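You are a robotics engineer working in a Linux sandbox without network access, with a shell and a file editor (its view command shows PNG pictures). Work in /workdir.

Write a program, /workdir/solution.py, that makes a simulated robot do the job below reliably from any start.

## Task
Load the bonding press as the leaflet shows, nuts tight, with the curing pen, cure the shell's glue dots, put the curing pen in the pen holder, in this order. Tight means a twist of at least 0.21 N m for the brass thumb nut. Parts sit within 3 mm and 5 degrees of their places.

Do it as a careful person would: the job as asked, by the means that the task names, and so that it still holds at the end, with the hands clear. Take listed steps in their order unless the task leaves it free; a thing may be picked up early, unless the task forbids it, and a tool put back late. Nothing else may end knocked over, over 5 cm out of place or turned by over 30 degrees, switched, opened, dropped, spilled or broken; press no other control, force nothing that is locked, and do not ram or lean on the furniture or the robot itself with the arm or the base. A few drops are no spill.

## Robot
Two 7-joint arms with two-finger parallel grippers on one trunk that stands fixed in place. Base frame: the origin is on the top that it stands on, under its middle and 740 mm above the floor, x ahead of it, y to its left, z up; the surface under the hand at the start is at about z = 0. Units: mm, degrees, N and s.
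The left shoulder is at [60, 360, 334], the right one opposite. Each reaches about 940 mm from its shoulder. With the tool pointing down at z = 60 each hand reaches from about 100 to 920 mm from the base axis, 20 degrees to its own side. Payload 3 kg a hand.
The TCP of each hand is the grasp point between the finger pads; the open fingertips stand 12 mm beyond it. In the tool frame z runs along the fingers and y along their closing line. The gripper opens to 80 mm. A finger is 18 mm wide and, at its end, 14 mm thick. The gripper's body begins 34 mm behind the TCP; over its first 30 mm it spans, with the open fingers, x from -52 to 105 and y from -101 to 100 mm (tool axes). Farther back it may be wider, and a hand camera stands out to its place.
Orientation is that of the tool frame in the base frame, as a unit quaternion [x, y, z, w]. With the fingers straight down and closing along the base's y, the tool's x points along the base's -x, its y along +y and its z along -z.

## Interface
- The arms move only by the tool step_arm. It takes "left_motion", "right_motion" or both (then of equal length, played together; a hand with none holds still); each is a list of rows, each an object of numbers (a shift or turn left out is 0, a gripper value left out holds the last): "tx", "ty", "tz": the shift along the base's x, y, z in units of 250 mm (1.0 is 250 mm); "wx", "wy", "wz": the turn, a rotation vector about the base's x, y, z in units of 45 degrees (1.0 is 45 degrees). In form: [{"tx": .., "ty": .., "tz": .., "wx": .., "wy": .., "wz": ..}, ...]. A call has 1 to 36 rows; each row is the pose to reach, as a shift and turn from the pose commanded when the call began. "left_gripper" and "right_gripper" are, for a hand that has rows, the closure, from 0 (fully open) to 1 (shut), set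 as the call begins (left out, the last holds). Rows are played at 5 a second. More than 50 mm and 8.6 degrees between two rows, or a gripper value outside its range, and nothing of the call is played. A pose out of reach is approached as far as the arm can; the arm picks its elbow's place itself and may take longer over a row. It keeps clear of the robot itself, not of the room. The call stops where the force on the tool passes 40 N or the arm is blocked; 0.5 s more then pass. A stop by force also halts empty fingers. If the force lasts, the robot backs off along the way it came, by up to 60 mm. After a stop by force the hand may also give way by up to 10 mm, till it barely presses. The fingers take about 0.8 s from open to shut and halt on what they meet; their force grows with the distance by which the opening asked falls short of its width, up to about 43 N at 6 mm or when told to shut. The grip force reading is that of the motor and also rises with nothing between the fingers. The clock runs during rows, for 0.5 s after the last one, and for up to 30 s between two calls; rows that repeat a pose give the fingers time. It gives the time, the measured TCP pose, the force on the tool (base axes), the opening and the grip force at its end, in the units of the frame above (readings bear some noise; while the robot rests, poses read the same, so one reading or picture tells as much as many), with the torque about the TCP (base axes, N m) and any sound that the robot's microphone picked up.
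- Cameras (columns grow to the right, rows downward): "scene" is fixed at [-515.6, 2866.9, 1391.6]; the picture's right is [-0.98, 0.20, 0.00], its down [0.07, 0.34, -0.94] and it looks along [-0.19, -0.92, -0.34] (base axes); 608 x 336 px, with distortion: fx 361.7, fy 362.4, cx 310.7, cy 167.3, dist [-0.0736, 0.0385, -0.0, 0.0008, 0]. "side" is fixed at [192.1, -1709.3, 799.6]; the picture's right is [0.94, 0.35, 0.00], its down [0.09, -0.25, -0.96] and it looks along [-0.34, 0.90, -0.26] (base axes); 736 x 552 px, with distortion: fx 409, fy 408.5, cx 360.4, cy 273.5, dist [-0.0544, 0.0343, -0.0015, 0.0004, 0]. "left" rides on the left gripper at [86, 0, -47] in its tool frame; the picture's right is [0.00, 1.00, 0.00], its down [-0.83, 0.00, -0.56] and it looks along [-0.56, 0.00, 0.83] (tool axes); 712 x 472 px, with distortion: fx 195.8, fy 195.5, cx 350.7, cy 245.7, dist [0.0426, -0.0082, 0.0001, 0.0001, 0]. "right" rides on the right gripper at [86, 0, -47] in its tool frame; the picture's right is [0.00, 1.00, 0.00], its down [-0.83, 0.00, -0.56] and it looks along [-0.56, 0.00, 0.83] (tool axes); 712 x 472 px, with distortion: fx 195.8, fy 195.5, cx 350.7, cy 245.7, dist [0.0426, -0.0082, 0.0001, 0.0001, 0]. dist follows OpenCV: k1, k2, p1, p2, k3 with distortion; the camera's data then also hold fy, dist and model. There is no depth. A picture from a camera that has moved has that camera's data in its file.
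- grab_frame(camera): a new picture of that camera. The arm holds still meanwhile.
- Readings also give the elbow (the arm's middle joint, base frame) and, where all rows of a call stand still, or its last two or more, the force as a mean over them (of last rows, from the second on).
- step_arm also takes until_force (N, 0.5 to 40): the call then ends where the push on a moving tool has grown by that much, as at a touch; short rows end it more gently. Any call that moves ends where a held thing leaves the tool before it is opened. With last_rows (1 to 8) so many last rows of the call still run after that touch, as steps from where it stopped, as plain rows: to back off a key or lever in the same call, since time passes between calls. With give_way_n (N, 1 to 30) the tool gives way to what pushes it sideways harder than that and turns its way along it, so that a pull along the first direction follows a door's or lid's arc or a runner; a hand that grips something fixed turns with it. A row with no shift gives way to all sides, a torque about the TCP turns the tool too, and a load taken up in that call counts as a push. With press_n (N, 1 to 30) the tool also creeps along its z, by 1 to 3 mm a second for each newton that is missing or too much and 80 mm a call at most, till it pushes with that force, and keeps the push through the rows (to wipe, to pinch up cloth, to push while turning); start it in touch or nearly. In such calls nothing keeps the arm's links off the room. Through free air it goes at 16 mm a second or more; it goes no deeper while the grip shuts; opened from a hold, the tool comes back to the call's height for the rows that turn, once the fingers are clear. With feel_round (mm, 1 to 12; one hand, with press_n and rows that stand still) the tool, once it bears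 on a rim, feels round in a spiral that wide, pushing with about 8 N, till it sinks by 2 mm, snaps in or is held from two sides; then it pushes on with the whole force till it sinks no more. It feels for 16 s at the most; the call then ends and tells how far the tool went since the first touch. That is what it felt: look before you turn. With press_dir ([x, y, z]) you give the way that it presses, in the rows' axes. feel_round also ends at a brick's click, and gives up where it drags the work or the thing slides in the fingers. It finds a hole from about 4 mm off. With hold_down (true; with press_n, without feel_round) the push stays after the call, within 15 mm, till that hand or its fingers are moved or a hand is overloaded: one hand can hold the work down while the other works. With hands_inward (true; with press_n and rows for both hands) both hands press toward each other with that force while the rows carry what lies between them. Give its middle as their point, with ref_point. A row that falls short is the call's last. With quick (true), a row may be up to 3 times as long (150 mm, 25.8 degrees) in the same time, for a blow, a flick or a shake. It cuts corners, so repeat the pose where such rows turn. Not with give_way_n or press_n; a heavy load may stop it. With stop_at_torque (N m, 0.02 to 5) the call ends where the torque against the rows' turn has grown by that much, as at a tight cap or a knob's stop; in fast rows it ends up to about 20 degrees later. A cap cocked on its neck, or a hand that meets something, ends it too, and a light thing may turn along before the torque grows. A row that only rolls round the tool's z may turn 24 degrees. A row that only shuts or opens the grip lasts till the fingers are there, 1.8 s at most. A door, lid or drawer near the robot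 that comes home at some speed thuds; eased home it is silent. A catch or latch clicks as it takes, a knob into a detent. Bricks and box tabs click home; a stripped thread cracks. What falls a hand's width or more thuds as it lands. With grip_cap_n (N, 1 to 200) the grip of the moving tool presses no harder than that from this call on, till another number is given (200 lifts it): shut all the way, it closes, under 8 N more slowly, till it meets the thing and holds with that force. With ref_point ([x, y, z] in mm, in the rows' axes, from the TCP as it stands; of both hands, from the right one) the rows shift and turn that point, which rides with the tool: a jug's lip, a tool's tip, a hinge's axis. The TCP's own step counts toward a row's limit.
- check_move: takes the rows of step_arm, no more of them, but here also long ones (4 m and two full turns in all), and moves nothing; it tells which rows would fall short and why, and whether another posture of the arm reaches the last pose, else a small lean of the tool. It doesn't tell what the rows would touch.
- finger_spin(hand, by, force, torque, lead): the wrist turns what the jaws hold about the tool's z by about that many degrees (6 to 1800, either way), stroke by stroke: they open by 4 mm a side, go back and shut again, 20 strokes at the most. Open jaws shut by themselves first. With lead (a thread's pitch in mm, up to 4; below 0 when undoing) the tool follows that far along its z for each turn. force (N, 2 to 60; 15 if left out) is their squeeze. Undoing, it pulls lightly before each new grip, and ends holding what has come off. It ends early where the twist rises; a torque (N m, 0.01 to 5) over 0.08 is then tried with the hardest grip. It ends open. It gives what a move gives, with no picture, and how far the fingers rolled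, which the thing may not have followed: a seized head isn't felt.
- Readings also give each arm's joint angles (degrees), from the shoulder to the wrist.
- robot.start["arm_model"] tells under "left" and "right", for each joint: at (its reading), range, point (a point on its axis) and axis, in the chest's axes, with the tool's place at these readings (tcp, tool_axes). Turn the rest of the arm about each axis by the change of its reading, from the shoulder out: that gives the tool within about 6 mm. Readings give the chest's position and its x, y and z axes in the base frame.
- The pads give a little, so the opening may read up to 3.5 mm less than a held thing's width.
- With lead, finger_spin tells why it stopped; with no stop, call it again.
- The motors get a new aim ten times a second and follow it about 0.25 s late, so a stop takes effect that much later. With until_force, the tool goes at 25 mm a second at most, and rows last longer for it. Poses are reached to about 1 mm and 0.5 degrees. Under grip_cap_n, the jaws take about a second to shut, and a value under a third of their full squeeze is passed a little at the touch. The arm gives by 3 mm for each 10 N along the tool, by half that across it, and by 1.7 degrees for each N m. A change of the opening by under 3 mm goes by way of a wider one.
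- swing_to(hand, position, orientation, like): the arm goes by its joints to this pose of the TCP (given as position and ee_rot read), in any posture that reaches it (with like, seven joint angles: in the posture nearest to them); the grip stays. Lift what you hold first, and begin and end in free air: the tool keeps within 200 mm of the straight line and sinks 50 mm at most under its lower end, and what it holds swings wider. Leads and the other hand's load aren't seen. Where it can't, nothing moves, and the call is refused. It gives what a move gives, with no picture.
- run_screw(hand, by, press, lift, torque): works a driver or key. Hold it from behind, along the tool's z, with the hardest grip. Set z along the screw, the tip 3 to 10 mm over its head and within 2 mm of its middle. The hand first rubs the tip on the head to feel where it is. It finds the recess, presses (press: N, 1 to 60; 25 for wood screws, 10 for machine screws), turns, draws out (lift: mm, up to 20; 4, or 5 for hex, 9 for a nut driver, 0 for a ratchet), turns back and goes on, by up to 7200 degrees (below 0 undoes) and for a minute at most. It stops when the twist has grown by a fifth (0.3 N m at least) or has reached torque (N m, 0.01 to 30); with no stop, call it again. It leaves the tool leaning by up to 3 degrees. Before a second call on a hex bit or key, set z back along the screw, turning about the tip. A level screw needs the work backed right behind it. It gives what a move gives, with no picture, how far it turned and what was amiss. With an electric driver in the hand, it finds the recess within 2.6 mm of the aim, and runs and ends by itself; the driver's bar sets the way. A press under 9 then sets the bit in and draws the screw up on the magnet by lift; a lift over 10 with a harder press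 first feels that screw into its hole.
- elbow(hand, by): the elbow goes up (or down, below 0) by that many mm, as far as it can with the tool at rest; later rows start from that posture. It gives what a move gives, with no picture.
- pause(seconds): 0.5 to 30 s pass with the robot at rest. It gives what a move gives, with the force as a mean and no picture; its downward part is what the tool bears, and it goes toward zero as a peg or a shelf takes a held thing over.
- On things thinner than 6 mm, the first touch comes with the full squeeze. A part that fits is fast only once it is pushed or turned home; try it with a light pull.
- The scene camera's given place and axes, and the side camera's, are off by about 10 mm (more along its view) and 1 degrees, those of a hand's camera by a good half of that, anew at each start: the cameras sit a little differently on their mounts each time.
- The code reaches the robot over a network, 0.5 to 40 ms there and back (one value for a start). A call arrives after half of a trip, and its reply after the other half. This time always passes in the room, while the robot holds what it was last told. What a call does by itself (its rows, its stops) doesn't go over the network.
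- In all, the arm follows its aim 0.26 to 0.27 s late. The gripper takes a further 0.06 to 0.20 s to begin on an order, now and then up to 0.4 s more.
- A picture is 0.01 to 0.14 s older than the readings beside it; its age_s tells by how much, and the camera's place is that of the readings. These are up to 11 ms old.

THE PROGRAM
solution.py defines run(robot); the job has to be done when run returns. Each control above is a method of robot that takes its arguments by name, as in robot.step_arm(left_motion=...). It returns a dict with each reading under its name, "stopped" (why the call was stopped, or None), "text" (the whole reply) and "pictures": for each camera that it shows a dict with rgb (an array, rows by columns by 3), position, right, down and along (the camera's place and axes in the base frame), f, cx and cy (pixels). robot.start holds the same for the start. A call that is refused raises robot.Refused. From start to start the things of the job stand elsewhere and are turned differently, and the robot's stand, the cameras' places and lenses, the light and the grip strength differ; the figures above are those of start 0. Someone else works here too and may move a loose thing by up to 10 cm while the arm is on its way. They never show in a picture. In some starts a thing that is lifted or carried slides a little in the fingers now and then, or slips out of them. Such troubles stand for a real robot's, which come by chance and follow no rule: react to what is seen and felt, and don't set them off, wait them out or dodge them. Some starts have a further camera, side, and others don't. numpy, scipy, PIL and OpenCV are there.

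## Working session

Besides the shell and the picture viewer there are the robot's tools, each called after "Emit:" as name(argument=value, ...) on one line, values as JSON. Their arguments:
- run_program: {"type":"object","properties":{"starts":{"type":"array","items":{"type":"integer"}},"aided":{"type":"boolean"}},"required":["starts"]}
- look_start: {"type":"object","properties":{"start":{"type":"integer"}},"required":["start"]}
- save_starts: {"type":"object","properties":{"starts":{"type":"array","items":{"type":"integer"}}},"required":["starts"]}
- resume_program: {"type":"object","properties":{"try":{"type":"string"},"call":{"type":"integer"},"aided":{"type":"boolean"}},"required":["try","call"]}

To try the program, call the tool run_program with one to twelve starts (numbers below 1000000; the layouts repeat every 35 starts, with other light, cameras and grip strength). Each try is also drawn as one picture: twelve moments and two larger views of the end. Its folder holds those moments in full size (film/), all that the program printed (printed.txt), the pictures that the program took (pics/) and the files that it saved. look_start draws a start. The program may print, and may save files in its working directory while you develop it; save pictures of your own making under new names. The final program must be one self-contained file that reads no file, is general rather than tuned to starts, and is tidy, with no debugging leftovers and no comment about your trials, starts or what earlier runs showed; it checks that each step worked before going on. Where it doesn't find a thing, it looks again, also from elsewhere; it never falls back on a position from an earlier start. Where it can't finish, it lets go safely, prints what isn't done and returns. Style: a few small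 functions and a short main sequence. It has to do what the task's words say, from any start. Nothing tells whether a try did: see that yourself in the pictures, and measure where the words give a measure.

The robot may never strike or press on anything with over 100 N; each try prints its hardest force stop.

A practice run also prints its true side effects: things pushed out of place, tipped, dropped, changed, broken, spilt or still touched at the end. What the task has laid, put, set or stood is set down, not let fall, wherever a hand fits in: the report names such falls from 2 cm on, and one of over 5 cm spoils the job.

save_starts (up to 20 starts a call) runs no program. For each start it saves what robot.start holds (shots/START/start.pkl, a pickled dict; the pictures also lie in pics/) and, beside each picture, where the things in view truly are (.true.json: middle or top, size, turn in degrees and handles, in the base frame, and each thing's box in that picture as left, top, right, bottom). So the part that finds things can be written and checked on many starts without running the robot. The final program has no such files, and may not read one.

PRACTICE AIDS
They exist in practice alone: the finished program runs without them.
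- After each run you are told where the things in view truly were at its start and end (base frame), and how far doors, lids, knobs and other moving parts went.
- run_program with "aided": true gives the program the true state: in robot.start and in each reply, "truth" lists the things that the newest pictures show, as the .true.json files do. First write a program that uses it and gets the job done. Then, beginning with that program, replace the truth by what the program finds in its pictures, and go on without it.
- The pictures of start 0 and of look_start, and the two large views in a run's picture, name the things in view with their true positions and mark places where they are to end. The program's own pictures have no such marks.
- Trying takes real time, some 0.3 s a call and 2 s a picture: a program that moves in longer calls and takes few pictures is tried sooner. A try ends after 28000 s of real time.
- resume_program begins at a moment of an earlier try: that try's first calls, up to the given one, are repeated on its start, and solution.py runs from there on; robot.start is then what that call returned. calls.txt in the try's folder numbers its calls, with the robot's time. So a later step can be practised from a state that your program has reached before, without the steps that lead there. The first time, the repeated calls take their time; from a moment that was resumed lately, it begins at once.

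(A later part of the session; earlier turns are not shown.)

```bash
cd /workdir && cat src/p3*.py src/p4*.py
```

```text
# ---------------------------------------------------------------- the things on the bench

@dataclass(eq=False)
class Kind:
    """A sort of thing, in its own frame: origin under its middle, x along its length."""
    name: str
    marks: list  # the edges by which it is found
    edges: list  # the edges by which it is measured
    solids: list  # (x, y, length, width, height) blocks; width 0 makes a cylinder
    period: float = 180  # the turn after which it looks the same; 0 where it is round
    sure: float = .3  # the least contrast of the real thing
    entry: float = 5  # how far above its seat it is still free
    drop: float = 30  # from how far above its seat it is lowered
    play: float = 2  # stopping higher than this, it has not gone in
    then: 'Kind' = None  # what a fallen thing becomes when it is rolled over, its +x end upward
    roll: float = 90  # how far it is rolled; it settles the rest of the quarter turn by itself

    @property
    def moves(self):
        return SLIDE if self.period else SHIFT

    @property
    def upright(self):
        return self.then.upright if self.then else self

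    @property
    def is_ready(self):
        """Whether one grip can take it to its seat."""
        return not self.then or self.then is self.upright and self.roll == 90


@dataclass(eq=False)
class Thing:
    kind: Kind
    p: np.ndarray
    rot: Rot
    score: float = 0.
    mark: float = 0.
    placed: bool = False
    checked: bool = False

    @property
    def yaw(self):
        return bearing(self.rot.apply([1, 0, 0]))

    @property
    def tilt(self):
        return np.degrees(np.arccos(np.clip(self.rot.apply(UP)[2], -1, 1)))

    def point(self, local):
        return self.p + self.rot.apply(local)

    def within(self, frame):
        return Thing(self.kind, frame.rot.inv().apply(self.p - frame.p), frame.rot.inv() * self.rot)

    def out_of(self, frame):
        return Thing(self.kind, frame.p + frame.rot.apply(self.p), frame.rot * self.rot)

    def held_in(self, pose):
        """The thing in the tool frame, with its x axis as near to the hand's yaw as its symmetry allows."""
        yaw = pose.yaw - wrap(pose.yaw - self.yaw, self.kind.period or 1e-9)
        return Thing(self.kind, self.p, turn(yaw)).within(pose)

    def taken_as(self, kind):
        """A fallen thing described from the foot that it has once it is rolled over into another kind."""
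        if kind is self.kind:
            return self
        rot, points = self.rot * Rot.from_euler('y', self.kind.roll, degrees=True), self.point(block_corners(*self.kind.solids[0]))
        middle, up = points.mean(0), rot.apply(UP)
        return Thing(kind, middle - up * max((middle - points) @ up), rot)


def block_corners(x, y, length, width, height):
    outline = corners(length / 2, width / 2) if width else [length / 2 * heading(a)[:2] for a in range(0, 360, 30)]
    return np.array([(x + u, y + v, z) for u, v in outline for z in (0, height)])


def slanted(edge, x, up):
    """An edge printed on a sheet that leans back by 27 degrees."""
    lean = Rot.from_euler('x', 63, degrees=True)
    return edge._replace(points=lean.apply(edge.points + [x, up, 0]), normals=lean.apply(edge.normals))


def wedge(width, height):
    return [(0, 40 + z / 2, width, 90, z + 12) for z in np.arange(0, height, 12)]


DOTS = corners(45, 19)
PLATE_TOP = 17.7
SHELL_FLOOR, SHELL_RIM, GLASS_TOP = DECK + 3, DECK + 13, DECK + 17
RIM_CLEAR = SHELL_RIM + 13  # the lowest TCP height at which the fingertips clear the shell
STUD_START = 106.  # the foot of a nut that rests on a stud's tip
NUT_SEAT = GLASS_TOP + PLATE_TOP
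PITCH = 1.25
TWIST = .3  # N m
SPIN_GRIP = 25  # N
MARK = .22

PIN = Kind('locating pin', [], [circles(MIDDLE, r, 30, 'shine') for r in (4.4, 5.1)], [(0, 0, 14, 0, 31)], 0, .25, 15, 40, 4)
SHELL = Kind('shell', [circles(DOTS, 4.5, 12, 'amber')], [circles(DOTS, 4.5, 13, 'amber')], [(0, 0, 104, 58, 13)], 180, .47, 24, 45, 4)
DISPLAY = Kind('display', [rectangle(56, 20, 12, 'green')], [rectangle(56, 20, 9, 'green'), rectangle(56, 20, 9, 'light')],
               [(0, 0, 64, 26, 9)], 180, .3, 15, 35, 9)
GLASS = Kind('glass', [rectangle(104, 58, 12, 'teal')], [rectangle(104, 58, 4, 'teal', FAR), rectangle(104, 58, 0, 'teal', NEAR)],
             [(0, 0, 104, 58, 4)], 180, .25, 11, 35)
PLATE = Kind('pressure plate', [circles(DOTS, 10, 18, 'brass'), rectangle(188, 60, 12, 'dark')],
             [circles(DOTS, 9.5, PLATE_TOP, 'brass'), circles(DOTS, 7, PLATE_TOP, 'brass', sign=-1)],
             [(0, 0, 188, 60, 18), (0, 0, 32, 0, 45)], 180, .22, 33, 50)
NUT = Kind('thumb nut', [circles(MIDDLE, 14, 12, 'brass')],
           [circles(MIDDLE, 14, 14, 'brass', FAR), circles(MIDDLE, 4.2, 14, 'brass', NEAR, -1)], [(0, 0, 28, 0, 14)], 0, .4, 8, 35, 3)
PEN = Kind('curing pen', [circles(MIDDLE, 10, 110, 'purple')],
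           [circles(MIDDLE, 8.5, 119.5, 'purple', FAR)] + [circles(MIDDLE, 9, z, 'purple', SIDE) for z in (60, 70, 105, 115)],
           [(0, 0, 18, 0, 122)], 0, .3, 55, 70, 5)
LYING_PIN = Kind('fallen pin', flanks([(-6, 5.5), (13, 5.5)], 7, 'shine'),
                 flanks([(-15.5, 0), (-15.5, 3.6), (-5.5, 3.6), (-5.5, 6.3), (9, 6.3), (15.3, 4.3), (15.3, 0)], 7, 'shine')
                 + [band(-5.5, 7, 'shine', signed=False)], [(0, 0, 31, 14, 14)], 360, .33, then=PIN)
LYING_PEN = Kind('fallen pen', [rectangle(92, 18, 9, 'purple', middle=(15, 0)), rectangle(6, 18, 15, 'light', middle=(-29, 0))],
                 flanks([(-31, 0), (-31, 9), (57, 9), (61, 5), (61, 0)], 9, 'purple') + [band(-27.5, 9, 'light')],
                 [(0, 0, 122, 18, 18)], 360, .4, then=PEN)
UPTURNED_PIN = Kind('upturned pin', [], [], PIN.solids, 0, .3, then=LYING_PIN, roll=70)
NUT_ON_RIM = Kind('nut on its rim', [], [], [(0, 0, 14, 28, 28)], 360, .4, then=NUT, roll=70)
UPTURNED_NUT = Kind('upturned nut', [], [], NUT.solids, 0, .4, then=NUT_ON_RIM, roll=78)
DISPLAY_ON_END = Kind('display on its end', [], [], [(0, 0, 9, 26, 64)], 360, then=DISPLAY, roll=82)
UPTURNED_DISPLAY = Kind('upturned display', [], [], DISPLAY.solids, 180, .3, then=DISPLAY_ON_END)
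SHELL_ON_END = Kind('shell on its end', [], [], [(0, 0, 13, 58, 104)], 360, then=SHELL, roll=85)
UPTURNED_SHELL = Kind('upturned shell', [], [], SHELL.solids, 180, .3, then=SHELL_ON_END)
FALLEN = {PIN: [LYING_PIN, UPTURNED_PIN], PEN: [LYING_PEN], NUT: [NUT_ON_RIM, UPTURNED_NUT],
          DISPLAY: [UPTURNED_DISPLAY], SHELL: [UPTURNED_SHELL]}
# The edges that show best in the fingers and on the press, where they are not the usual ones.
IN_HAND = {PIN: [circles(MIDDLE, 4.8, 30.6, 'shine', sign=0)], PEN: [circles(MIDDLE, 7, 122, 'dark', FAR)]}
IN_PLACE = {PIN: [circles(MIDDLE, 4.7, 30.2, 'shine', NEAR)]}
LEAFLET = Kind('leaflet', [rectangle(116, 40, 40, 'dark', middle=(100, 22)), rectangle(80, 40, 44, 'dark', middle=(-100, 24))],
               [line([(205, 0), (-205, 0)], 0, 'light', spacing=7), slanted(rectangle(114, 64, 0, 'dark'), 101, 46)],
               wedge(440, 265), 360, .25)
CARD = Kind('card', [rectangle(140, 12, 0, 'dark')], [rectangle(140, 12, 3, 'dark')], wedge(210, 125), 360)
PRESS = Kind('press', [], [], [(0, 0, 200, 120, 8), (0, 0, 188, 106, DECK), (56, 0, 9, 22, 85), (-56, 0, 9, 22, 85)]
             + [(x, y, 10, 0, 111) for x, y in STUDS])
HOLDER = Kind('pen holder', [], [], [(0, 0, 80, 80, 10), (0, 0, 38, 0, 55)])
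ARM_BASE = Kind('arm base', [], [], [(0, 0, 140, 0, 430), (0, 0, 168, 0, 2), (-60, 0, 186, 196, 25), (-70, 0, 170, 140, 140)])
TRUNK = Kind('trunk', [], [], [(0, 0, 104, 0, 330), (0, 0, 124, 0, 2), (-96, 0, 110, 0, 900)])
WALL = Kind('wall', [], [], [(470, 0, 100, 1900, 45), (560, 0, 140, 1900, 900)])  # from the press
SEATS = {PIN: [(*hole, DECK - 10) for hole in HOLES], SHELL: [(0, 0, DECK)], DISPLAY: [(0, 0, SHELL_FLOOR)],
         GLASS: [(0, 0, SHELL_RIM)], PLATE: [(0, 0, GLASS_TOP)], NUT: [(*stud, STUD_START) for stud in STUDS]}


def measure(kind, p, yaw, views):
    """Fits a thing that stands level; the glass may also lie on its rest, at any slope."""
    views = sorted((view for view in views if view.sees(p + UP * kind.edges[0].points[0, 2])), key=lambda view: view.remoteness(p))[:4]
    if kind is GLASS:
        p, rot, _ = best_fit(kind.edges, [p + UP * z for z in (0, 7, 14)], [turn(yaw)], views, SLIDE)
        return Thing(kind, *fit(kind.edges, p, rot, views, FREE))
    if kind is LYING_PIN:
        places = [p + shift * heading(yaw) for shift in (-5, 0, 5)]
        return Thing(kind, *best_fit(kind.edges, places, [turn(yaw), turn(yaw + 180)], views, SLIDE, 1.))
    return Thing(kind, *fit(kind.edges, p, turn(yaw), views, kind.moves, max(2, kind.solids[0][2] / 70)))


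def measure_at(seat, views):
    """Fits a part at its place or close to it; the display may have come to rest aslant."""
    kind, edges = seat.kind, IN_PLACE.get(seat.kind, seat.kind.edges)
    p, rot, score = fit(edges, seat.p, seat.rot, views, kind.moves, 1. if len(views) < 2 else 3.)
    return Thing(kind, *fit(edges, p, rot, views, FREE, .5)) if kind is DISPLAY else Thing(kind, p, rot, score)


def sits_in(thing, seat):
    return (thing.score > (.6 if thing.kind is PIN else thing.kind.sure / 2) and np.linalg.norm(thing.p - seat.p) < 2.5
            and np.degrees((thing.rot * seat.rot.inv()).magnitude()) < 4)


class Bench:
    """Where everything is, and how much room that leaves."""

    def __init__(self, press, hands):
        self.press, self.pen_home = press, None
        self.fixed = [press, Thing(TRUNK, np.zeros(3), turn(0)), Thing(WALL, press.p, turn(0))]
        self.fixed += [Thing(ARM_BASE, at_height(hand.base, 0), turn(0)) for hand in hands]
        self.things = []
        self.grid = Chart(press.p + [70, 0, 0], (560, 1000), 2)
        self.top = Chart(press.p + [46, 0, 0], (372, 670), 2)
        self.low = np.zeros((len(self.grid.x), len(self.grid.y)), np.float32)

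    def placed(self, kind):
        return [thing for thing in self.things if thing.kind is kind and thing.placed]

    def loose(self, kind):
        return [thing for thing in self.things if thing.kind.upright is kind and (kind is PEN or not thing.placed)]

    def seats(self, kind):
        """The empty places that are meant for a kind."""
        seats = [self.pen_home] if kind is PEN else [Thing(kind, self.press.point(p), self.press.rot) for p in SEATS[kind]]
        return [replace(seat, placed=True) for seat in seats if all(gap(seat.p, thing.p) > 10 for thing in self.placed(kind))]

    def levels(self):
        """Charts of the surfaces on the press that something may have fallen on."""
        return [Chart(at_height(self.press.p, z), (110, 110), 2) for z in (DECK, SHELL_RIM, GLASS_TOP, NUT_SEAT)]

    def cells(self, points):
        return tuple(((points[..., k] - axis[0]) / self.grid.cell + .5).clip(0, len(axis) - 1).astype(int)
                     for k, axis in enumerate((self.grid.x, self.grid.y)))

    def on_top(self, p):
        return self.top.x[0] + 60 < p[0] < self.top.x[-1] - 60 and self.top.y[0] + 60 < p[1] < self.top.y[-1] - 60

    def fill(self, heights, points, z):
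        cv2.fillConvexPoly(heights, cv2.convexHull(np.int32(np.stack(self.cells(points)[::-1], -1))), float(z))

    def heights(self, without=()):
        """The height of what stands on each cell of the grid."""
        blocks = [thing.point(block_corners(*solid)) for thing in self.fixed + self.things if thing not in without
                  for solid in thing.kind.solids]
        heights = np.zeros_like(self.low)
        for block in sorted(blocks, key=lambda block: block[:, 2].max()):
            self.fill(heights, block, block[:, 2].max())
        return np.maximum(heights, self.low)

    def unknown_part(self, view, heights, level):
        """The view without what is known to stand above a level."""
        height, width = view.open.shape
        rays = view.rays(np.stack(np.meshgrid(np.arange(1.5, width, 4), np.arange(1.5, height, 4)), -1))
        rays /= -np.minimum(rays[..., 2:], -.05)
        levels = [*np.arange(level + 1.5, 130, 6), *np.arange(130, view.eye[2] - 30, 25)]
        known = np.any([heights[self.cells(view.eye + rays * (view.eye[2] - z))] > z for z in levels], 0)
        return view.without(cv2.dilate(cv2.resize(np.uint8(known), (width, height)), np.ones((5, 5))) > 0)

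    def search(self, kind, views, chart, yaws=None, count=1):
        """The things of a kind that the views show on a chart, outside what is known to be there."""
        heights = self.heights()
        floor = heights[self.cells(chart.points(0))] - chart.level
        free = (floor > -1) & (floor < (17 if kind is GLASS else 1))
        if chart.level:
            free = cv2.erode(np.uint8(free), np.ones((7, 7))) > 0
        if not free.any() or not views:
            return []
        if kind in (PIN, LYING_PIN):  # they have no colour, so that parts of other things could pass for them
            views = [self.unknown_part(view, heights, chart.level) for view in views]
        if kind is PIN:
            foot = cv2.dilate(chart.spots(views, 0., -1, 15), np.ones((3, 3)))
            scores = np.sqrt(chart.spots(views, 31., 1, 7.5).clip(0, 1) * foot.clip(0, .8))
            yaws = 0 * scores
        else:
            scores, yaws = chart.match(views, kind.marks, np.arange(0, kind.period or 1, 6) if yaws is None else yaws)
        peaks = chart.peaks(np.where(free, scores, -9), yaws, count + 2)
        things = [replace(measure(kind, p, yaw, views), mark=score) for score, p, yaw in peaks if score > MARK]
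        found = []
        for thing in sorted(things, key=lambda thing: -thing.mark * max(thing.score, 0)):
            if all(gap(thing.p, other.p) > 13 for other in found):
                found.append(thing)
        self.log = found
        return [thing for thing in found if thing.score > kind.sure][:count]

    def spot(self, kind, views, charts, count=1):
        """The things of a kind, upright or fallen, that the views show best."""
        found, best = [thing for shape, chart in product([kind, *[k for k in FALLEN.get(kind, []) if k.edges]], charts)
                       for thing in self.search(shape, views, chart, count=count)], []
        for thing in sorted(found, key=lambda thing: -thing.score - .2 * (thing.kind is not kind)):
            if all(gap(thing.p, other.p) > (13 if thing.kind is other.kind else 20) for other in best):
                best.append(thing)
        return best[:count]

    def note_racks(self, views, chart):
        """Marks the blue rack and the glass's rest as obstacles."""
        points = chart.points(0)
        blue = (chart.draw(views, 6., 'blue') > .4) & (points[..., 0] < self.top.x[-1] - 30)
        blue = cv2.morphologyEx(np.uint8(blue), cv2.MORPH_CLOSE, np.ones((11, 11)))
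        count, labels = cv2.connectedComponents(cv2.dilate(blue, np.ones((3, 3))))
        for label in range(1, count):
            self.fill(self.low, points[labels == label], 14)

    def take_stock(self, views):
        """Finds the furniture first, so that what is printed on it isn't taken for a part. Tells whether all is there."""
        back = Chart(self.press.p + [290, 0, 0], (130, 670), 2)
        for kind in LEAFLET, CARD:
            self.fixed += self.search(kind, views, back, yaws=np.arange(-117, -62, 3))
        for pen in self.search(PEN, views, self.top):
            self.pen_home = measure(PEN, pen.p + 6 * UP, 0, views)
            self.things.append(replace(self.pen_home, placed=True))
            self.fixed.append(Thing(HOLDER, at_height(self.pen_home.p, 0), turn(0)))
        self.note_racks(views, self.top)
        for kind in PLATE, SHELL, DISPLAY, NUT, GLASS, PIN:
            self.things += self.spot(kind, views, [self.top], len(SEATS[kind]))
        return (all(len(self.loose(kind)) == len(SEATS[kind]) for kind in SEATS)
                and {LEAFLET, CARD, HOLDER} <= {thing.kind for thing in self.fixed})
# ---------------------------------------------------------------- finding room for the hand

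def block_points(low, high, spacing=6.):
    """Points all over the surface of a block."""
    points = np.array(list(product(*(np.linspace(a, b, int((b - a) / spacing) + 2) for a, b in zip(low, high)))))
    return points[(np.isclose(points, low) | np.isclose(points, high)).any(1)]


@lru_cache
def hand_points(opening):
    """The hand's surface in the tool frame, and how much of a margin each point keeps from what is below it."""
    half = opening / 2
    fingers = [((-9.5, half, -8), (9.5, half + 13.5, 12)), ((-13, half + 6, -24), (13, half + 20, -8)),
               ((-13, half + 12, -35), (13, half + 27, -24))]
    blocks = [block_points(*block, 4.) * [1, side, 1] for block in fingers for side in (1, -1)]
    blocks += [block_points(*block) for block in (((-22, -101, -60), (22, 101, -35)), ((-31, -102, -115), (31, 102, -60)),
                                                  ((-53, -19, -90), (-28, 19, -44)), ((70, -19, -80), (110, 19, -36)),
                                                  ((30, -8, -95), (70, 8, -60)))]
    points = np.concatenate(blocks + [block_points((-50, -50, -300), (50, 92, -110), 14.)])
    return points, np.clip(-points[:, 2] / 35, 0, 1)


@lru_cache
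def thing_points(kind):
    return np.concatenate([block_points((x - length / 2, y - (width or length) / 2, 0), (x + length / 2, y + (width or length) / 2, height))
                           for x, y, length, width, height in kind.solids])


class Room:
    """Tells by how many mm a hand, and what it carries, clears everything; -1 where it doesn't."""
    MARGINS = 0, 2, 4, 8, 12

    def __init__(self, bench, without=()):
        self.cells, heights = bench.cells, bench.heights(without)
        self.maps = [cv2.dilate(heights, cv2.getStructuringElement(cv2.MORPH_ELLIPSE, (m + 1, m + 1))) for m in self.MARGINS]

    def __call__(self, pose, opening, held=None):
        points, weights = hand_points(round(opening))
        if held:
            load = held.point(thing_points(held.kind))
            points, weights = np.concatenate([points, load]), np.concatenate([weights, np.ones(len(load))])
        points = pose.p + points @ pose.rot.as_matrix().T
        cells, z = self.cells(points), points[:, 2]
        for margin, heights in zip(self.MARGINS[::-1], self.maps[::-1]):
            close = z - weights * margin <= heights[cells]
            if not close.any():
                return margin
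            cells, z, weights = (cells[0][close], cells[1][close]), z[close], weights[close]
        return -1

    def along(self, start, end, opening, held=None):
        count = int(gap(start.p, end.p) / 12) + 2
        least = self.MARGINS[-1]
        for p in np.linspace(start.p, end.p, count):
            if (least := min(least, self(end._replace(p=p), opening, held))) < 0:
                break
        return least


def route(hand, start, end, room, opening, held=None, lowest=100):
    """The lowest clear way from one pose to another: up, round the arm's base, and down."""
    def lifted(pose, z):
        azimuth, radius, _, roll, lean = hand.polar(pose)
        while radius < 400 and (radius < 200 + z / 5 or hand.slack(hand.unpolar(azimuth, radius, z, roll, lean)) < 0 < hand.slack(pose)):
            radius += 10
        return hand.unpolar(azimuth, radius, z, roll, lean) if z > pose.p[2] else pose

    for z in np.arange(max(min(start.p[2], end.p[2]), lowest), 460, 15):
        first, last = lifted(start, z), lifted(end, z)
        path = [first] + hand.arc(first, last)
        if (all(room(pose.shifted(-8 * UP), opening, held) >= 8 for pose in path)
                and all(gap(a.p, b.p) < 1 or room.along(a, b, opening, held) >= 0 for a, b in ((start, first), (last, end)))):
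            return path + [end]
    return None


# ---------------------------------------------------------------- choosing a grip

class Hold(namedtuple('Hold', 'height width wide narrow turns leans ahead', defaults=[0])):
    """A way to hold a thing: the TCP's height over its foot, the width between the pads, the openings to come and
    to leave with, the hand's turns against it (None for any), the leans by merit, and how far ahead the TCP is."""

    def pose(self, thing, yaw, lean):
        return Pose(thing.point([0, 0, self.height]) + self.ahead * heading(yaw), wrap(yaw), lean)


ANY_LEAN = 10, 0, 20, -10, 30, -20, 40, 50, 55
HOLDS = {
    PIN: [Hold(24, 14, 30, 24, None, ANY_LEAN), Hold(24, 14, 21, 21, None, ANY_LEAN), Hold(24, 14, 21, 21, None, ANY_LEAN, 6)],
    SHELL: [Hold(16, 58, 76, 65, (0, 180), (10, 0, 20, 30, -10)), Hold(16, 58, 66, 65, (0, 180), (10, 0, 20, 30, 40, -10))],
    DISPLAY: [Hold(16, 26, 44, 34, (0, 180), (0,)), Hold(16, 26, 33, 34, (0, 180), (0,))],
    GLASS: [Hold(12.8, 58, 76, 65, (0, 180), (0,)), Hold(12.8, 58, 66, 65, (0, 180), (0,))],
    PLATE: [Hold(38, 32, 52, 44, None, (0, 10, 20, 30))],
    NUT: [Hold(16, 28, 46, 38, None, (0,)), Hold(16, 28, 36, 38, None, (0,))],
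    PEN: [Hold(111, 18, 40, 30, None, (0, 10, 20, 30, 40))],
    LYING_PIN: [Hold(16.2, 14, 30, 24, (0,), (45, 40, 50, 35), 10), Hold(15.5, 14, 30, 24, (180,), (-20, -15, -10), -10)],
    LYING_PEN: [Hold(16.5, 18, 36, 30, (0,), (45, 40, 35, 30), 45), Hold(15.5, 18, 36, 30, (180,), (-20, -15, -10), -45)],
    UPTURNED_PIN: [Hold(20, 14, 30, 24, None, (50, 45), 7)],
    UPTURNED_NUT: [Hold(16.2, 28, 42, 38, None, (52, 50), 5)],
    NUT_ON_RIM: [Hold(19, 28, 42, 38, (0,), (50, 45, 55), 8)],
    UPTURNED_DISPLAY: [Hold(16.2, 26, 42, 36, (0, 180), (50, 46), 23)],
    DISPLAY_ON_END: [Hold(54, 26, 42, 34, (0,), (60, 56, 65), 10)],
    UPTURNED_SHELL: [Hold(16.2, 58, 76, 68, (0, 180), (45, 40, 50, 35), 38)],
    SHELL_ON_END: [Hold(90, 58, 76, 66, (0,), (62, 58, 70), 9.5)],
}
# Ways that only do for setting a thing down in a better place.
SPARE_HOLDS = {
    PIN: [Hold(29, 14, 21, 21, None, (*range(-30, 66, 10), 65), ahead) for ahead in (0, 6, -5)],
    SHELL: [Hold(16, 58, 66, 65, (0, 180), (-20, 50, *ANY_LEAN[:7]), ahead) for ahead in (0, 25, -25)],
    DISPLAY: [Hold(16, 26, 36, 34, (0, 180), ANY_LEAN[:8], ahead) for ahead in (0, 22, -22)]
    + [Hold(16, 64, 76, 74, (90, -90), ANY_LEAN[:8])],
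    PLATE: [Hold(38, 32, 44, 44, None, (40, 50, 60, -10))],
    NUT: [Hold(16, 28, 38, 38, None, (10, 20, 30, 40, 45, -10, -20))],
    LYING_PIN: [Hold(13.5, 14, 24, 22, (0, 180), (0,)), Hold(16.2, 14, 22, 22, (0, 180), (10, 20, 30, 40, 50, -10, -20)),
                Hold(13.5, 31, 42, 40, (90, -90), (0,)), Hold(16.2, 31, 42, 40, (90, -90), (15, 30, 45, -15))],
    LYING_PEN: [Hold(16.2, 18, 30, 28, (0, 180), (0, 10, 20, 30, 40, -10, -20), ahead) for ahead in (0, 35, -35)],
    NUT_ON_RIM: [Hold(21, 28, 40, 38, (0, 180), ANY_LEAN, ahead) for ahead in (0, 6)],
    DISPLAY_ON_END: [Hold(58, 26, 42, 36, (0, 180), ANY_LEAN)],
    SHELL_ON_END: [Hold(98, 58, 76, 68, (0, 180), ANY_LEAN)],
}
SPARE_HOLDS |= {kind: HOLDS[kind.upright] + SPARE_HOLDS[kind.upright]
                for kind in (UPTURNED_PIN, UPTURNED_NUT, UPTURNED_DISPLAY, UPTURNED_SHELL)}
Grip = namedtuple('Grip', 'hand hold thing take put goal')


def by_price(options):
    return sorted(options, key=lambda option: option[0])


def strain(hand, pose, room):
    """A price for working close to things, near the ends of the arm's range, or with the upper arm upright, where it jerks."""
    wrist = hand.wrist(pose)
    upright = abs(np.hypot(np.hypot(*wrist[:2]) - 82.5, wrist[2] - 316) - 393)
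    return ({0: 60, 2: 25, 4: 8, 8: 2}.get(room, 0) + abs(hand.polar(pose)[3]) / 25 + max(0, 25 - hand.slack(pose)) / 2.5
            + max(0, 30 - upright) / 3)


def has_reach(hand, pose):
    return min(hand.slack(pose.shifted(UP * rise)) for rise in (0, 40, 80)) > 0


def takes(hands, thing, holds, room):
    """The ways to take hold of a thing, each with its price."""
    for hand, (rank, hold) in product(hands, enumerate(holds)):
        for (order, lean), swing in product(enumerate(hold.leans), hold.turns or range(0, 360, 10)):
            pose = hold.pose(thing, thing.yaw + swing, lean)
            if has_reach(hand, pose) and (margin := room(pose, hold.wide)) >= 0:
                yield strain(hand, pose, margin) + 4 * order + 6 * rank + 5 * hand.parked, hand, hold, pose


def pose_for(held, goal, yaw):
    """The hand's pose, at about that yaw, in which a held thing stands as the goal."""
    held = held.taken_as(goal.kind)
    up = held.rot.apply(UP)
    pose = Pose(goal.p, yaw, np.degrees(np.arctan2(up[0], -up[2])))
    if goal.kind.period:
        pose = pose._replace(yaw=yaw + wrap(goal.yaw - held.out_of(pose).yaw, goal.kind.period))
    return pose.shifted(-pose.rot.apply(held.p))


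def puts(hand, held, goal, opening, room):
    """The ways to set a held thing down as the goal, each with its price."""
    for yaw in np.arange(0, 360, goal.kind.period or 30):
        pose = pose_for(held, goal, yaw)
        if has_reach(hand, pose) and (margin := room(pose.shifted(goal.kind.play * UP), opening)) >= 0:
            yield strain(hand, pose, margin), pose


def grips(hands, thing, goals, holds, room):
    """The ways to take a thing and set it down as one of the goals, each with its price, the best first."""
    known, options = {}, []
    for (price, hand, hold, take), (number, goal) in product(takes(hands, thing, holds, room), enumerate(goals)):
        key = hand, hold, goal, take.lean, thing.kind.period and round(take.yaw)
        if key not in known:
            known[key] = list(puts(hand, thing.held_in(take), goal, hold.narrow, room))
        options += [(price + more + number, Grip(hand, hold, thing, take, put, goal)) for more, put in known[key]]
    return by_price(options)


def all_holds(kind):
    return HOLDS.get(kind, []) + SPARE_HOLDS.get(kind, [])


def slides(bench, hands, thing):
    """The straight ways on which a thing can be slid to where it can be gripped, each with some of those grips, the best first."""
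    room, outline, options = Room(bench, [thing]), thing.point(thing_points(thing.kind)), []
    holds, downhill = HOLDS[thing.kind][:1] + SPARE_HOLDS.get(thing.kind, []), at_height(thing.rot.apply(UP), 0)
    for way in map(heading, range(0, 360, 15)):
        start = least = room.maps[1][bench.cells(outline)].sum()
        for length in range(10, 280, 10):
            touching = room.maps[1][bench.cells(outline + length * way)].sum()
            if touching > least + start / 10 or not bench.on_top(thing.p + length * way):
                break
            least = min(least, touching)
            moved = Thing(thing.kind, at_height(thing.p + length * way, 0), turn(thing.yaw))
            if length % 30 == 0 and touching == 0 and (ways := by_price(takes(hands, moved, holds, room))):
                options.append((length + 5 * ways[0][0] - 250 * way @ downhill, (length + 10) * way, ways[:6]))
                if ways[0][0] < 12:
                    break
    return [option[1:] for option in by_price(options)]


def touches(hands, thing, shift, room):
    """The poses in which the fingertips can bear on a thing all the way, as (hand, opening, pose), the best first."""
    top = thing.kind.solids[0][4]
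    local = thing.rot.inv().apply(shift / np.linalg.norm(shift))
    spots = {PLATE: [(x, 0) for x in (35, -35, 75, -75)], SHELL: [(x, 0) for x in (0, 45, -45)],
             DISPLAY: [(x, 0) for x in (0, 22, -22)], GLASS: [(local[0] * 15, local[1] * 10)]}.get(thing.kind, MIDDLE)
    fingers = [(30, 0)] if thing.kind is GLASS else [(0, 0), (80, 47), (80, -47)]  # both fingertips bear, or only one
    options = []
    for (opening, aside), (rank, spot), lean, swing in product(fingers, enumerate(spots), (0, 15, 30, -20, 45, 55),
                                                               (90, -90) if thing.kind is GLASS else range(0, 360, 15)):
        pose = Pose(thing.point([*spot, 3 if thing.kind is SHELL and not rank and not aside else top]), thing.yaw + swing, lean)
        pose = pose.shifted(pose.rot.apply([9 * np.sign(lean), aside, -12]))
        if (margin := room(pose.shifted(2 * UP), opening)) >= 0:
            options += [(strain(hand, pose, margin) + abs(lean) / 3 + 3 * bool(rank) + abs(aside) / 2 + 5 * hand.parked, hand, opening, pose)
                        for hand in hands if has_reach(hand, pose) and has_reach(hand, pose.shifted(shift))]
    return ((hand, opening, pose) for _, hand, opening, pose in by_price(options)
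            if room.along(pose.shifted(2 * UP), pose.shifted(2 * UP + shift), opening) >= 0)


def in_the_way(bench, hands, thing):
    """The loose things round a thing, first those that keep the hands from it."""
    def count(*without):
        return len(list(takes(hands, thing, all_holds(thing.kind), Room(bench, [thing, *without]))))

    others = [other for other in bench.things if other is not thing and not other.placed and gap(other.p, thing.p) < 220]
    return sorted(others, key=lambda other: (-count(other), gap(other.p, thing.p)))


def turned_about(kind, p):
    return [Thing(kind, p, turn(yaw)) for yaw in np.arange(0, kind.period or 1, 45)]


def free_spots(bench, thing, kind):
    """Clear places on the bench where a thing can be set down as a kind."""
    clear = cv2.distanceTransform(np.uint8(bench.heights([thing]) == 0), cv2.DIST_L2, 3) * bench.grid.cell
    chart = Chart((400, bench.press.p[1] / 2, 0), (120, 380), 10)
    points = chart.points(0)
    need = max(kind.solids[0][2], thing.kind.solids[0][2]) / 2 + 10
    clear = clear[bench.cells(points)]
    scores = np.where(clear > min(need, 60), np.minimum(clear, need + 55) - abs(points[..., 1]) / 15, -99)
    spots = [spot for score, p, _ in chart.peaks(scores + 90, scores, 4, 70) if score > 0 for spot in turned_about(kind, p)]
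    blocked = Room(bench, [thing]).maps[3] > 0
    return [spot for spot in spots if not blocked[bench.cells(spot.point(thing_points(kind)))].any()]
```

```bash
cd /workdir && cat src/p5*.py
```

```text
# ---------------------------------------------------------------- handling things

# How a hand stands to look at a place, by merit: its lean, and the slope at which the camera looks ahead.
STANCES = (25, -.2), (45, -.2), (10, .25), (0, .6), (0, 1.)
STRAIGHT_DOWN = (10, 0), (25, 0), (45, 0), (0, 0)


def lies_flat(thing):
    return thing.tilt < 4


class Worker:
    """Both hands, and what they know of the bench."""

    def __init__(self, robot):
        self.robot = robot
        self.hands = [Hand(robot, 'left'), Hand(robot, 'right')]
        self.bench = None
        self.failed = []  # the poses at which the fingers did not get hold of a thing
        self.bumps = 0  # how often a hand has met something on its way
        self.amber = dict.fromkeys(DOTS)  # the glue dots that are still to be cured, each with the first view of it

    # Getting about

    def allows(self, hand, poses):
        """Asks the robot whether the arm can follow the poses without meeting itself."""
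        self.clear_way(hand)
        poses = poses if len(poses) <= 36 else [poses[int(k)] for k in np.linspace(0, len(poses) - 1, 36)]
        try:
            return 'every row is in reach' in self.robot.check_move(**{hand.name + '_motion': hand.rows(poses)})['text']
        except self.robot.Refused:
            return False

    def clear_way(self, hand):
        for other in self.hands:
            if other is not hand and not other.parked:
                self.park(other)

    def park(self, hand):
        rest = hand.unpolar(60 * hand.side, 560, 380, 45 * hand.side, 0)
        hand.follow(self.way(hand, rest) or [hand.pose.at_height(380)])
        if hand.p[2] > HIGH:
            hand.swing_to(rest, AT_REST)
        if hand.error(rest) > 15:
            raise Trouble(f'the {hand.name} hand could not get out of the way')
        hand.parked = True

    def way(self, hand, pose, opening=None):
        if self.bench is None:
            return hand.arc(hand.pose, pose)
        return route(hand, hand.pose, pose, Room(self.bench), max(opening or 0, hand.width), hand.held,
                     HIGH if self.bumps else 100)

    def fly(self, hand, pose, opening=None):
        self.clear_way(hand)
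        path = self.way(hand, pose, opening)
        hand.parked = False
        if path and not hand.follow(path, rest=1, opening=opening):
            if hand.held:
                self.check_width(hand)
            self.bumps += 1
            if self.bumps > 4:
                raise GiveUp('something keeps being in the way')
        if hand.error(pose) > 15:
            raise Trouble(f'the {hand.name} hand could not get to {pose.p.round()}')

    # Looking

    def look_from(self, hand, pose):
        with suppress(Trouble):  # a picture from short of that pose does as well
            self.fly(hand, pose, 80)
        return hand.look()

    def view_of(self, hand, p, height, swing=0, stances=STANCES):
        """A picture of a place from that far above it, the hand swung round by about so much; None if out of reach."""
        room = Room(self.bench)
        for (lean, slope), extra in product(stances, (0, 25, -25, 55, -55)):
            pose = Pose(p, bearing(p - hand.base) + swing + extra, lean)
            pose = pose.shifted(height * (UP - slope * heading(pose.yaw)) - pose.rot.apply(CAMERA))
            if hand.slack(pose) > 0 and room(pose, 80) >= 8:
                path = route(hand, hand.pose, pose, room, 80)
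                if path and self.allows(hand, path):
                    return self.look_from(hand, pose)
        return None

    def views_of(self, p, height, swings, stances=STANCES):
        """Pictures of a place from several sides, by the hand that is at work if it can."""
        views = []
        for hand in sorted(self.hands, key=lambda hand: gap(p, hand.base) + 300 * hand.parked):
            views += [view for swing in swings[len(views):] if (view := self.view_of(hand, p, height, swing, stances))]
        return views

    def survey(self, stations):
        """Pictures of the whole bench from above."""
        views = []
        for hand in self.hands:
            for azimuth, radius, lean in stations:
                views.append(self.look_from(hand, hand.unpolar(azimuth * hand.side, radius, HIGH, 45 * hand.side, lean)))
            if hand.white is None:
                hand.white = bench_colour([view for view in views if view.hand is hand])
        return views

    def get_bearings(self):
        """Finds the press, calibrates both cameras on it, and finds everything else."""
        for hand in self.hands:
            hand.follow([hand.pose.at_height(max(hand.p[2], HIGH))])
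        views = self.survey(STATIONS)
        p, yaw = find_press(views)
        self.bench = Bench(Thing(PRESS, p, turn(yaw)), self.hands)
        self.bench.low += 130  # nothing else is known yet, so keep above the height of the pen
        close = []
        for hand in self.hands[::-1]:
            close += [view for height, swing, first in ((300, 0, 0), (230, -70, 2), (160, 0, 2), (230, 70, 2))
                      if (view := self.view_of(hand, p + UP * DECK, height, swing, STANCES[first:] + STANCES[:first]))]
        p, yaw = calibrate(close + [view for view in views if view.sees(p + UP * DECK) and gap(view.eye, p) < 300], p, yaw)
        self.bench = Bench(Thing(PRESS, p, turn(yaw)), self.hands)
        if not self.bench.take_stock(views):
            views += self.survey(OTHER_STATIONS)
            self.bench = Bench(self.bench.press, self.hands)
            self.bench.take_stock(views)
        if not self.bench.pen_home:
            raise Trouble('the curing pen is not in sight')

    def find(self, kind, views, charts):
        """Adds to what is known the thing of a kind, fallen or upright, that the views show best."""
        for thing in self.bench.spot(kind, views, charts):
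            if thing.kind in (GLASS, LYING_PIN):
                p = at_height(thing.p, 0) if thing.p[2] < DECK / 2 else thing.p
                thing = measure(thing.kind, p, thing.yaw, self.views_of(p, 150, (40, -40)) + views)
            on_stud = kind is NUT and any(gap(thing.p, self.bench.press.point([*stud, 0])) < 6 for stud in STUDS)
            self.bench.things.append(replace(thing, checked=True, placed=on_stud))

    def find_near(self, kind, p, reach=170):
        """Looks for a thing round where it was, on the bench and on the press."""
        views = self.views_of(at_height(p, 0), 270, (0, 60, -60))
        chart = Chart(at_height(p, 0), (reach, reach), 2)
        if kind is GLASS and views:
            self.bench.note_racks(views, chart)
        self.find(kind.upright, views, [chart] + self.bench.levels())

    def find_again(self, thing, shift=0):
        self.bench.things.remove(thing)
        self.find_near(thing.kind, thing.p + shift)

    def loose(self, kind):
        """The things of a kind that lie about; looks over the whole bench again if none is known."""
        for stations in OTHER_STATIONS, STATIONS:
            if not self.bench.loose(kind):
                self.find(kind, self.survey(stations), [self.bench.top] + self.bench.levels())
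        if not self.bench.loose(kind):
            raise GiveUp(f'no {kind.name} is to be found')
        return self.bench.loose(kind)

    def recheck(self, thing, view):
        """Measures a thing afresh. If it is gone from its place, looks for it and reports the trouble."""
        kind = thing.kind
        p, rot, score = fit(kind.edges, thing.p, thing.rot, [view], kind.moves, 1.)
        if score > kind.sure and gap(p, thing.p) < 3.5:
            thing.p, thing.rot = p, rot
        elif not (thing.checked and score > kind.sure / 3):
            self.find_again(thing)
            raise Trouble(f'the {kind.name} is not where it was')
        thing.checked = False

    # Taking and setting down

    def hover(self, room, pose, opening):
        """A pose short of a grip, from which the camera sees the thing."""
        near = pose.shifted(30 * UP)
        back = near.shifted(-70 * pose.rot.apply(UP))
        return back if room.along(back, near, opening) >= min(4, room(pose, opening)) else near.shifted(70 * UP)

    def way_in(self, hand, pose, opening, room, onward=()):
        """The way down to a pose if the robot says that it can go there, and on from there; else None."""
        there = route(hand, hand.pose, self.hover(room, pose, opening), room, opening)
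        there = there and there + [pose.shifted(30 * UP), pose]
        return there if there and self.allows(hand, there + list(onward)) else None

    def has_failed(self, pose):
        return sum(gap(pose.p, other.p) < 4 and abs(wrap(pose.yaw - other.yaw, 180)) < 25 for other in self.failed) > 1

    def choose(self, thing, goals, holds):
        """The best grip that the robot says it can make, or None."""
        room, refusals = Room(self.bench, [thing]), Counter()
        for _, grip in grips(self.hands, thing, goals, holds, room):
            hand, hold, _, take, put, goal = grip
            taking, putting = (hand, round(take.yaw), take.lean), (hand, round(put.yaw), round(put.lean), goal)
            if refusals[taking] or refusals[putting] > 1 or refusals[hand] > 60 or self.has_failed(take):
                continue
            if not (there := self.way_in(hand, take, hold.wide, room)):
                refusals.update([taking, hand])
                continue
            lifted, over = take.shifted(thing.kind.drop * UP), put.shifted(goal.kind.drop * UP)
            onward = route(hand, lifted, over, room, hold.width, thing.held_in(take))
            if onward and self.allows(hand, there + [lifted] + onward + [put]):
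                return grip
            refusals.update([putting, hand])
        return None

    def aim(self, hand, goal):
        """The best pose in which the hand can bring what it holds to the goal, or None."""
        for end, planned in (hand.grip.goal, hand.grip.put), (hand.grip.thing, hand.grip.take):
            if goal.kind is end.kind and np.linalg.norm(goal.p - end.p) < 3:
                return pose_for(hand.held, goal, planned.yaw)
        options = puts(hand, hand.held, goal, hand.grip.hold.narrow, Room(self.bench))
        for _, pose in sorted(options, key=lambda option: option[0] + abs(wrap(option[1].yaw - hand.pose.yaw)) / 10):
            path = self.way(hand, pose.shifted(goal.kind.drop * UP))
            if path and self.allows(hand, path + [pose]):
                return pose
        return None

    def bring_over(self, hand, goal):
        if not (pose := self.aim(hand, goal)):
            raise Trouble(f'the {hand.name} hand cannot bring the {goal.kind.name} there')
        self.fly(hand, pose.shifted(goal.kind.drop * UP))

    def close_on(self, hand, pose, hold):
        """Lowers the open fingers round a thing and shuts them; False, with the hand clear again, if they miss it."""
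        hand.follow([pose.shifted(30 * UP), pose.shifted(22 * UP)], speed=25)
        hand.settle(pose.shifted(22 * UP))
        if hand.follow([pose.shifted(1.5 * UP)], speed=5, until_force=6) and hand.settle(pose):
            hand.set_opening(0)
            if -3.5 < hand.width - hold.width < 1.5:
                return True
        self.let_go(hand, hold.wide)
        self.failed.append(pose)
        return False

    def take(self, grip):
        """Looks once more, grips the thing and lifts it."""
        hand, hold, thing, planned = grip[:4]
        self.fly(hand, self.hover(Room(self.bench, [thing]), planned, hold.wide), hold.wide)
        yaw = thing.yaw
        if thing.kind.edges:
            self.recheck(thing, hand.look())
        pose = hold.pose(thing, planned.yaw + wrap(thing.yaw - yaw, 180) * bool(hold.turns), planned.lean)
        if not self.close_on(hand, pose, hold):
            self.find_again(thing)
            raise Trouble(f'the fingers did not get hold of the {thing.kind.name}')
        if hold.turns:  # the jaws have turned it into line with them
            thing.rot = turn(thing.yaw - wrap(thing.yaw - hand.pose.yaw, 90))
        hand.held, hand.grip = thing.held_in(hand.pose), grip
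        hand.held.p[1] = 0
        self.bench.things.remove(thing)
        hand.follow([pose.shifted(thing.kind.drop * UP)], speed=8)
        self.check_width(hand)

    def let_go(self, hand, opening):
        hand.set_opening(opening)
        hand.held = None
        hand.follow([hand.pose.shifted(12 * UP)], speed=6)
        hand.follow([hand.pose.shifted(45 * UP)], speed=25)

    def has_lost(self, hand):
        return hand.width < hand.grip.hold.width - 4.5 or 'left the' in (hand.stopped or '')

    def check_width(self, hand):
        if self.has_lost(hand):
            raise Trouble(f'the {hand.held.kind.name} slipped out of the fingers')

    def check_hold(self, hand):
        """Measures how far a held thing has slid down in the fingers."""
        self.check_width(hand)
        load, kind = hand.held.out_of(hand), hand.held.kind
        if not kind.then:
            places = [load.p - slip * UP for slip in (0, 4, 8)]
            p, _, score = best_fit(IN_HAND.get(kind, kind.edges), places, [load.rot], [hand.look()], RISE, 1.)
            if score > kind.sure / 2 and abs(p[2] - load.p[2]) > 1.3:
                hand.held = replace(load, p=p).within(hand)

    def is_down(self, hand, goal):
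        def low_enough():
            return hand.held.out_of(hand).taken_as(goal.kind).p[2] < goal.p[2] + goal.kind.play

        self.check_width(hand)
        if not low_enough():
            self.check_hold(hand)
        return low_enough()

    def lower(self, hand, goal):
        """Lowers a held thing till it bears; where it lands on a rim, feels for the way in."""
        self.check_hold(hand)
        pose = pose_for(hand.held, goal, hand.pose.yaw)
        start = pose.shifted((goal.kind.entry if goal.placed else 8) * UP)
        hand.follow([start], speed=12)
        hand.settle(start, .35)
        end = pose.at_height(max(pose.p[2] - 6, RIM_CLEAR if goal.kind is DISPLAY and goal.placed else 0))
        hand.follow([end], speed=2.5, until_force=4)
        if self.is_down(hand, goal):
            return True
        if goal.placed:
            hand.step([{}] * 5, press_n=10, feel_round=4, press_dir=[0, 0, -1])
        return self.is_down(hand, goal)

    def carry(self, hand, goal):
        """Takes a held thing to its goal and lowers it there."""
        self.bring_over(hand, goal)
        height = hand.p[2]
        for _ in range(3):
            if self.lower(hand, goal):
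                return
            hand.follow([hand.pose.at_height(height)], speed=10)
        raise Trouble(f'the {goal.kind.name} would not go into its place')

    def set_down(self, hand, goal):
        self.carry(hand, goal)
        self.let_go(hand, hand.grip.hold.narrow)
        self.bench.things.append(goal)

    def put_back(self, hand):
        """Sets a held thing down where it came from; the pen goes into its holder."""
        self.set_down(hand, self.bench.seats(PEN)[0] if hand.held.kind is PEN else hand.grip.thing)

    def slide(self, thing, shift):
        """Bears on a thing with the fingertips and slides it; False where no hand can."""
        room = Room(self.bench, [thing, *(self.bench.placed(thing.kind) if thing.placed else [])])
        for hand, opening, pose in islice(touches(self.hands, thing, shift, room), 25):
            if self.way_in(hand, pose, opening, room, [pose.shifted(shift / 2), pose.shifted(shift)]):
                self.fly(hand, self.hover(room, pose, opening), opening)
                if not thing.placed:
                    self.recheck(thing, hand.look())
                hand.follow([pose.shifted(30 * UP), pose.shifted(22 * UP)], speed=25)
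                hand.settle(pose.shifted(22 * UP), 1.)
                hand.follow([pose.shifted(-12 * UP)], speed=3, until_force=2)
                steps = int(np.linalg.norm(shift) / 4) + 1
                for count in np.diff([*range(0, steps, 33), steps]):
                    path = [hand.pose.shifted(shift * max(k, 0) / steps) for k in range(-2, count + 1)]
                    hand.step(hand.rows(path), press_n=11, press_dir=[0, 0, -1])
                hand.follow([hand.pose.shifted(40 * UP)], speed=12)
                return True
        return False

    def stopovers(self, thing, kind):
        """Places where a thing can be set down as a kind and easily be taken on from, the best first."""
        room, prices = Room(self.bench, [thing]), {}
        for spot in free_spots(self.bench, thing, kind):
            goals = self.bench.seats(kind.upright) if kind.is_ready else turned_about(kind.then, spot.p)
            prices |= {spot: price for price, _ in grips(self.hands, spot, goals, HOLDS[kind][:1], room)[:1]}
        return sorted(prices, key=prices.get)[:8]

    def move_aside(self, thing, kind, holds):
        """Sets a thing down on a stopover, as its own kind or rolled over into the next; False where no hand can."""
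        if not (grip := lies_flat(thing) and self.choose(thing, self.stopovers(thing, kind), holds)):
            return False
        self.take(grip)
        self.set_down(grip.hand, grip.goal)
        if kind is not thing.kind and kind.edges:
            self.find_again(grip.goal)
        return True

    def bring_out(self, thing):
        """Rolls a fallen thing over, or moves a thing to where it is more easily taken; False where no hand can."""
        kind = thing.kind
        if not kind.is_ready and self.move_aside(thing, kind.then, HOLDS[kind]) or self.move_aside(thing, kind, all_holds(kind)):
            return True
        if kind.solids[0][4] < 20 and thing.p[2] < DECK / 2:  # nothing that would topple, and nothing on the press
            room = Room(self.bench, [thing])
            for shift, ways in slides(self.bench, self.hands, thing)[:40]:
                if any(self.way_in(hand, pose, hold.wide, room) for _, hand, hold, pose in ways) and self.slide(thing, shift):
                    self.find_again(thing, shift * .7)
                    return True
        return False

    def pick_for(self, goals):
        """Takes up a thing of the goals' kind, in a grip that will do for one of them."""
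        kind = goals[0].kind
        for _ in range(8):
            for thing in sorted(self.loose(kind), key=lambda thing: (thing.kind is kind, gap(thing.p, self.bench.press.p))):
                if grip := thing.kind.is_ready and lies_flat(thing) and self.choose(thing, goals, HOLDS[thing.kind]):
                    self.take(grip)
                    return grip
                if self.bring_out(thing):
                    break
            else:
                if not any(map(self.bring_out, in_the_way(self.bench, self.hands, thing))):
                    break
        raise GiveUp(f'no hand can get at the {kind.name}')

    def recover(self):
        """Puts back what a hand still holds, or looks for what it has lost."""
        for hand in self.hands:
            if hand.held and self.has_lost(hand):
                kind, p, hand.held = hand.held.kind, hand.p, None
                hand.follow([hand.pose.shifted(40 * UP)], speed=15)
                self.find_near(kind, p)
            elif hand.held:
                self.put_back(hand)

    def finish(self):
        """Lets go of anything that is still held, and takes the hands out of the way."""
        for hand in self.hands:
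            with suppress(Trouble, GiveUp):
                if hand.held and not self.has_lost(hand):
                    self.put_back(hand)
            with suppress(Trouble):
                if hand.held:
                    hand.follow([hand.pose.at_height(0)], speed=5, until_force=3)
                    self.let_go(hand, hand.grip.hold.narrow)
                if not hand.parked:
                    self.park(hand)
```

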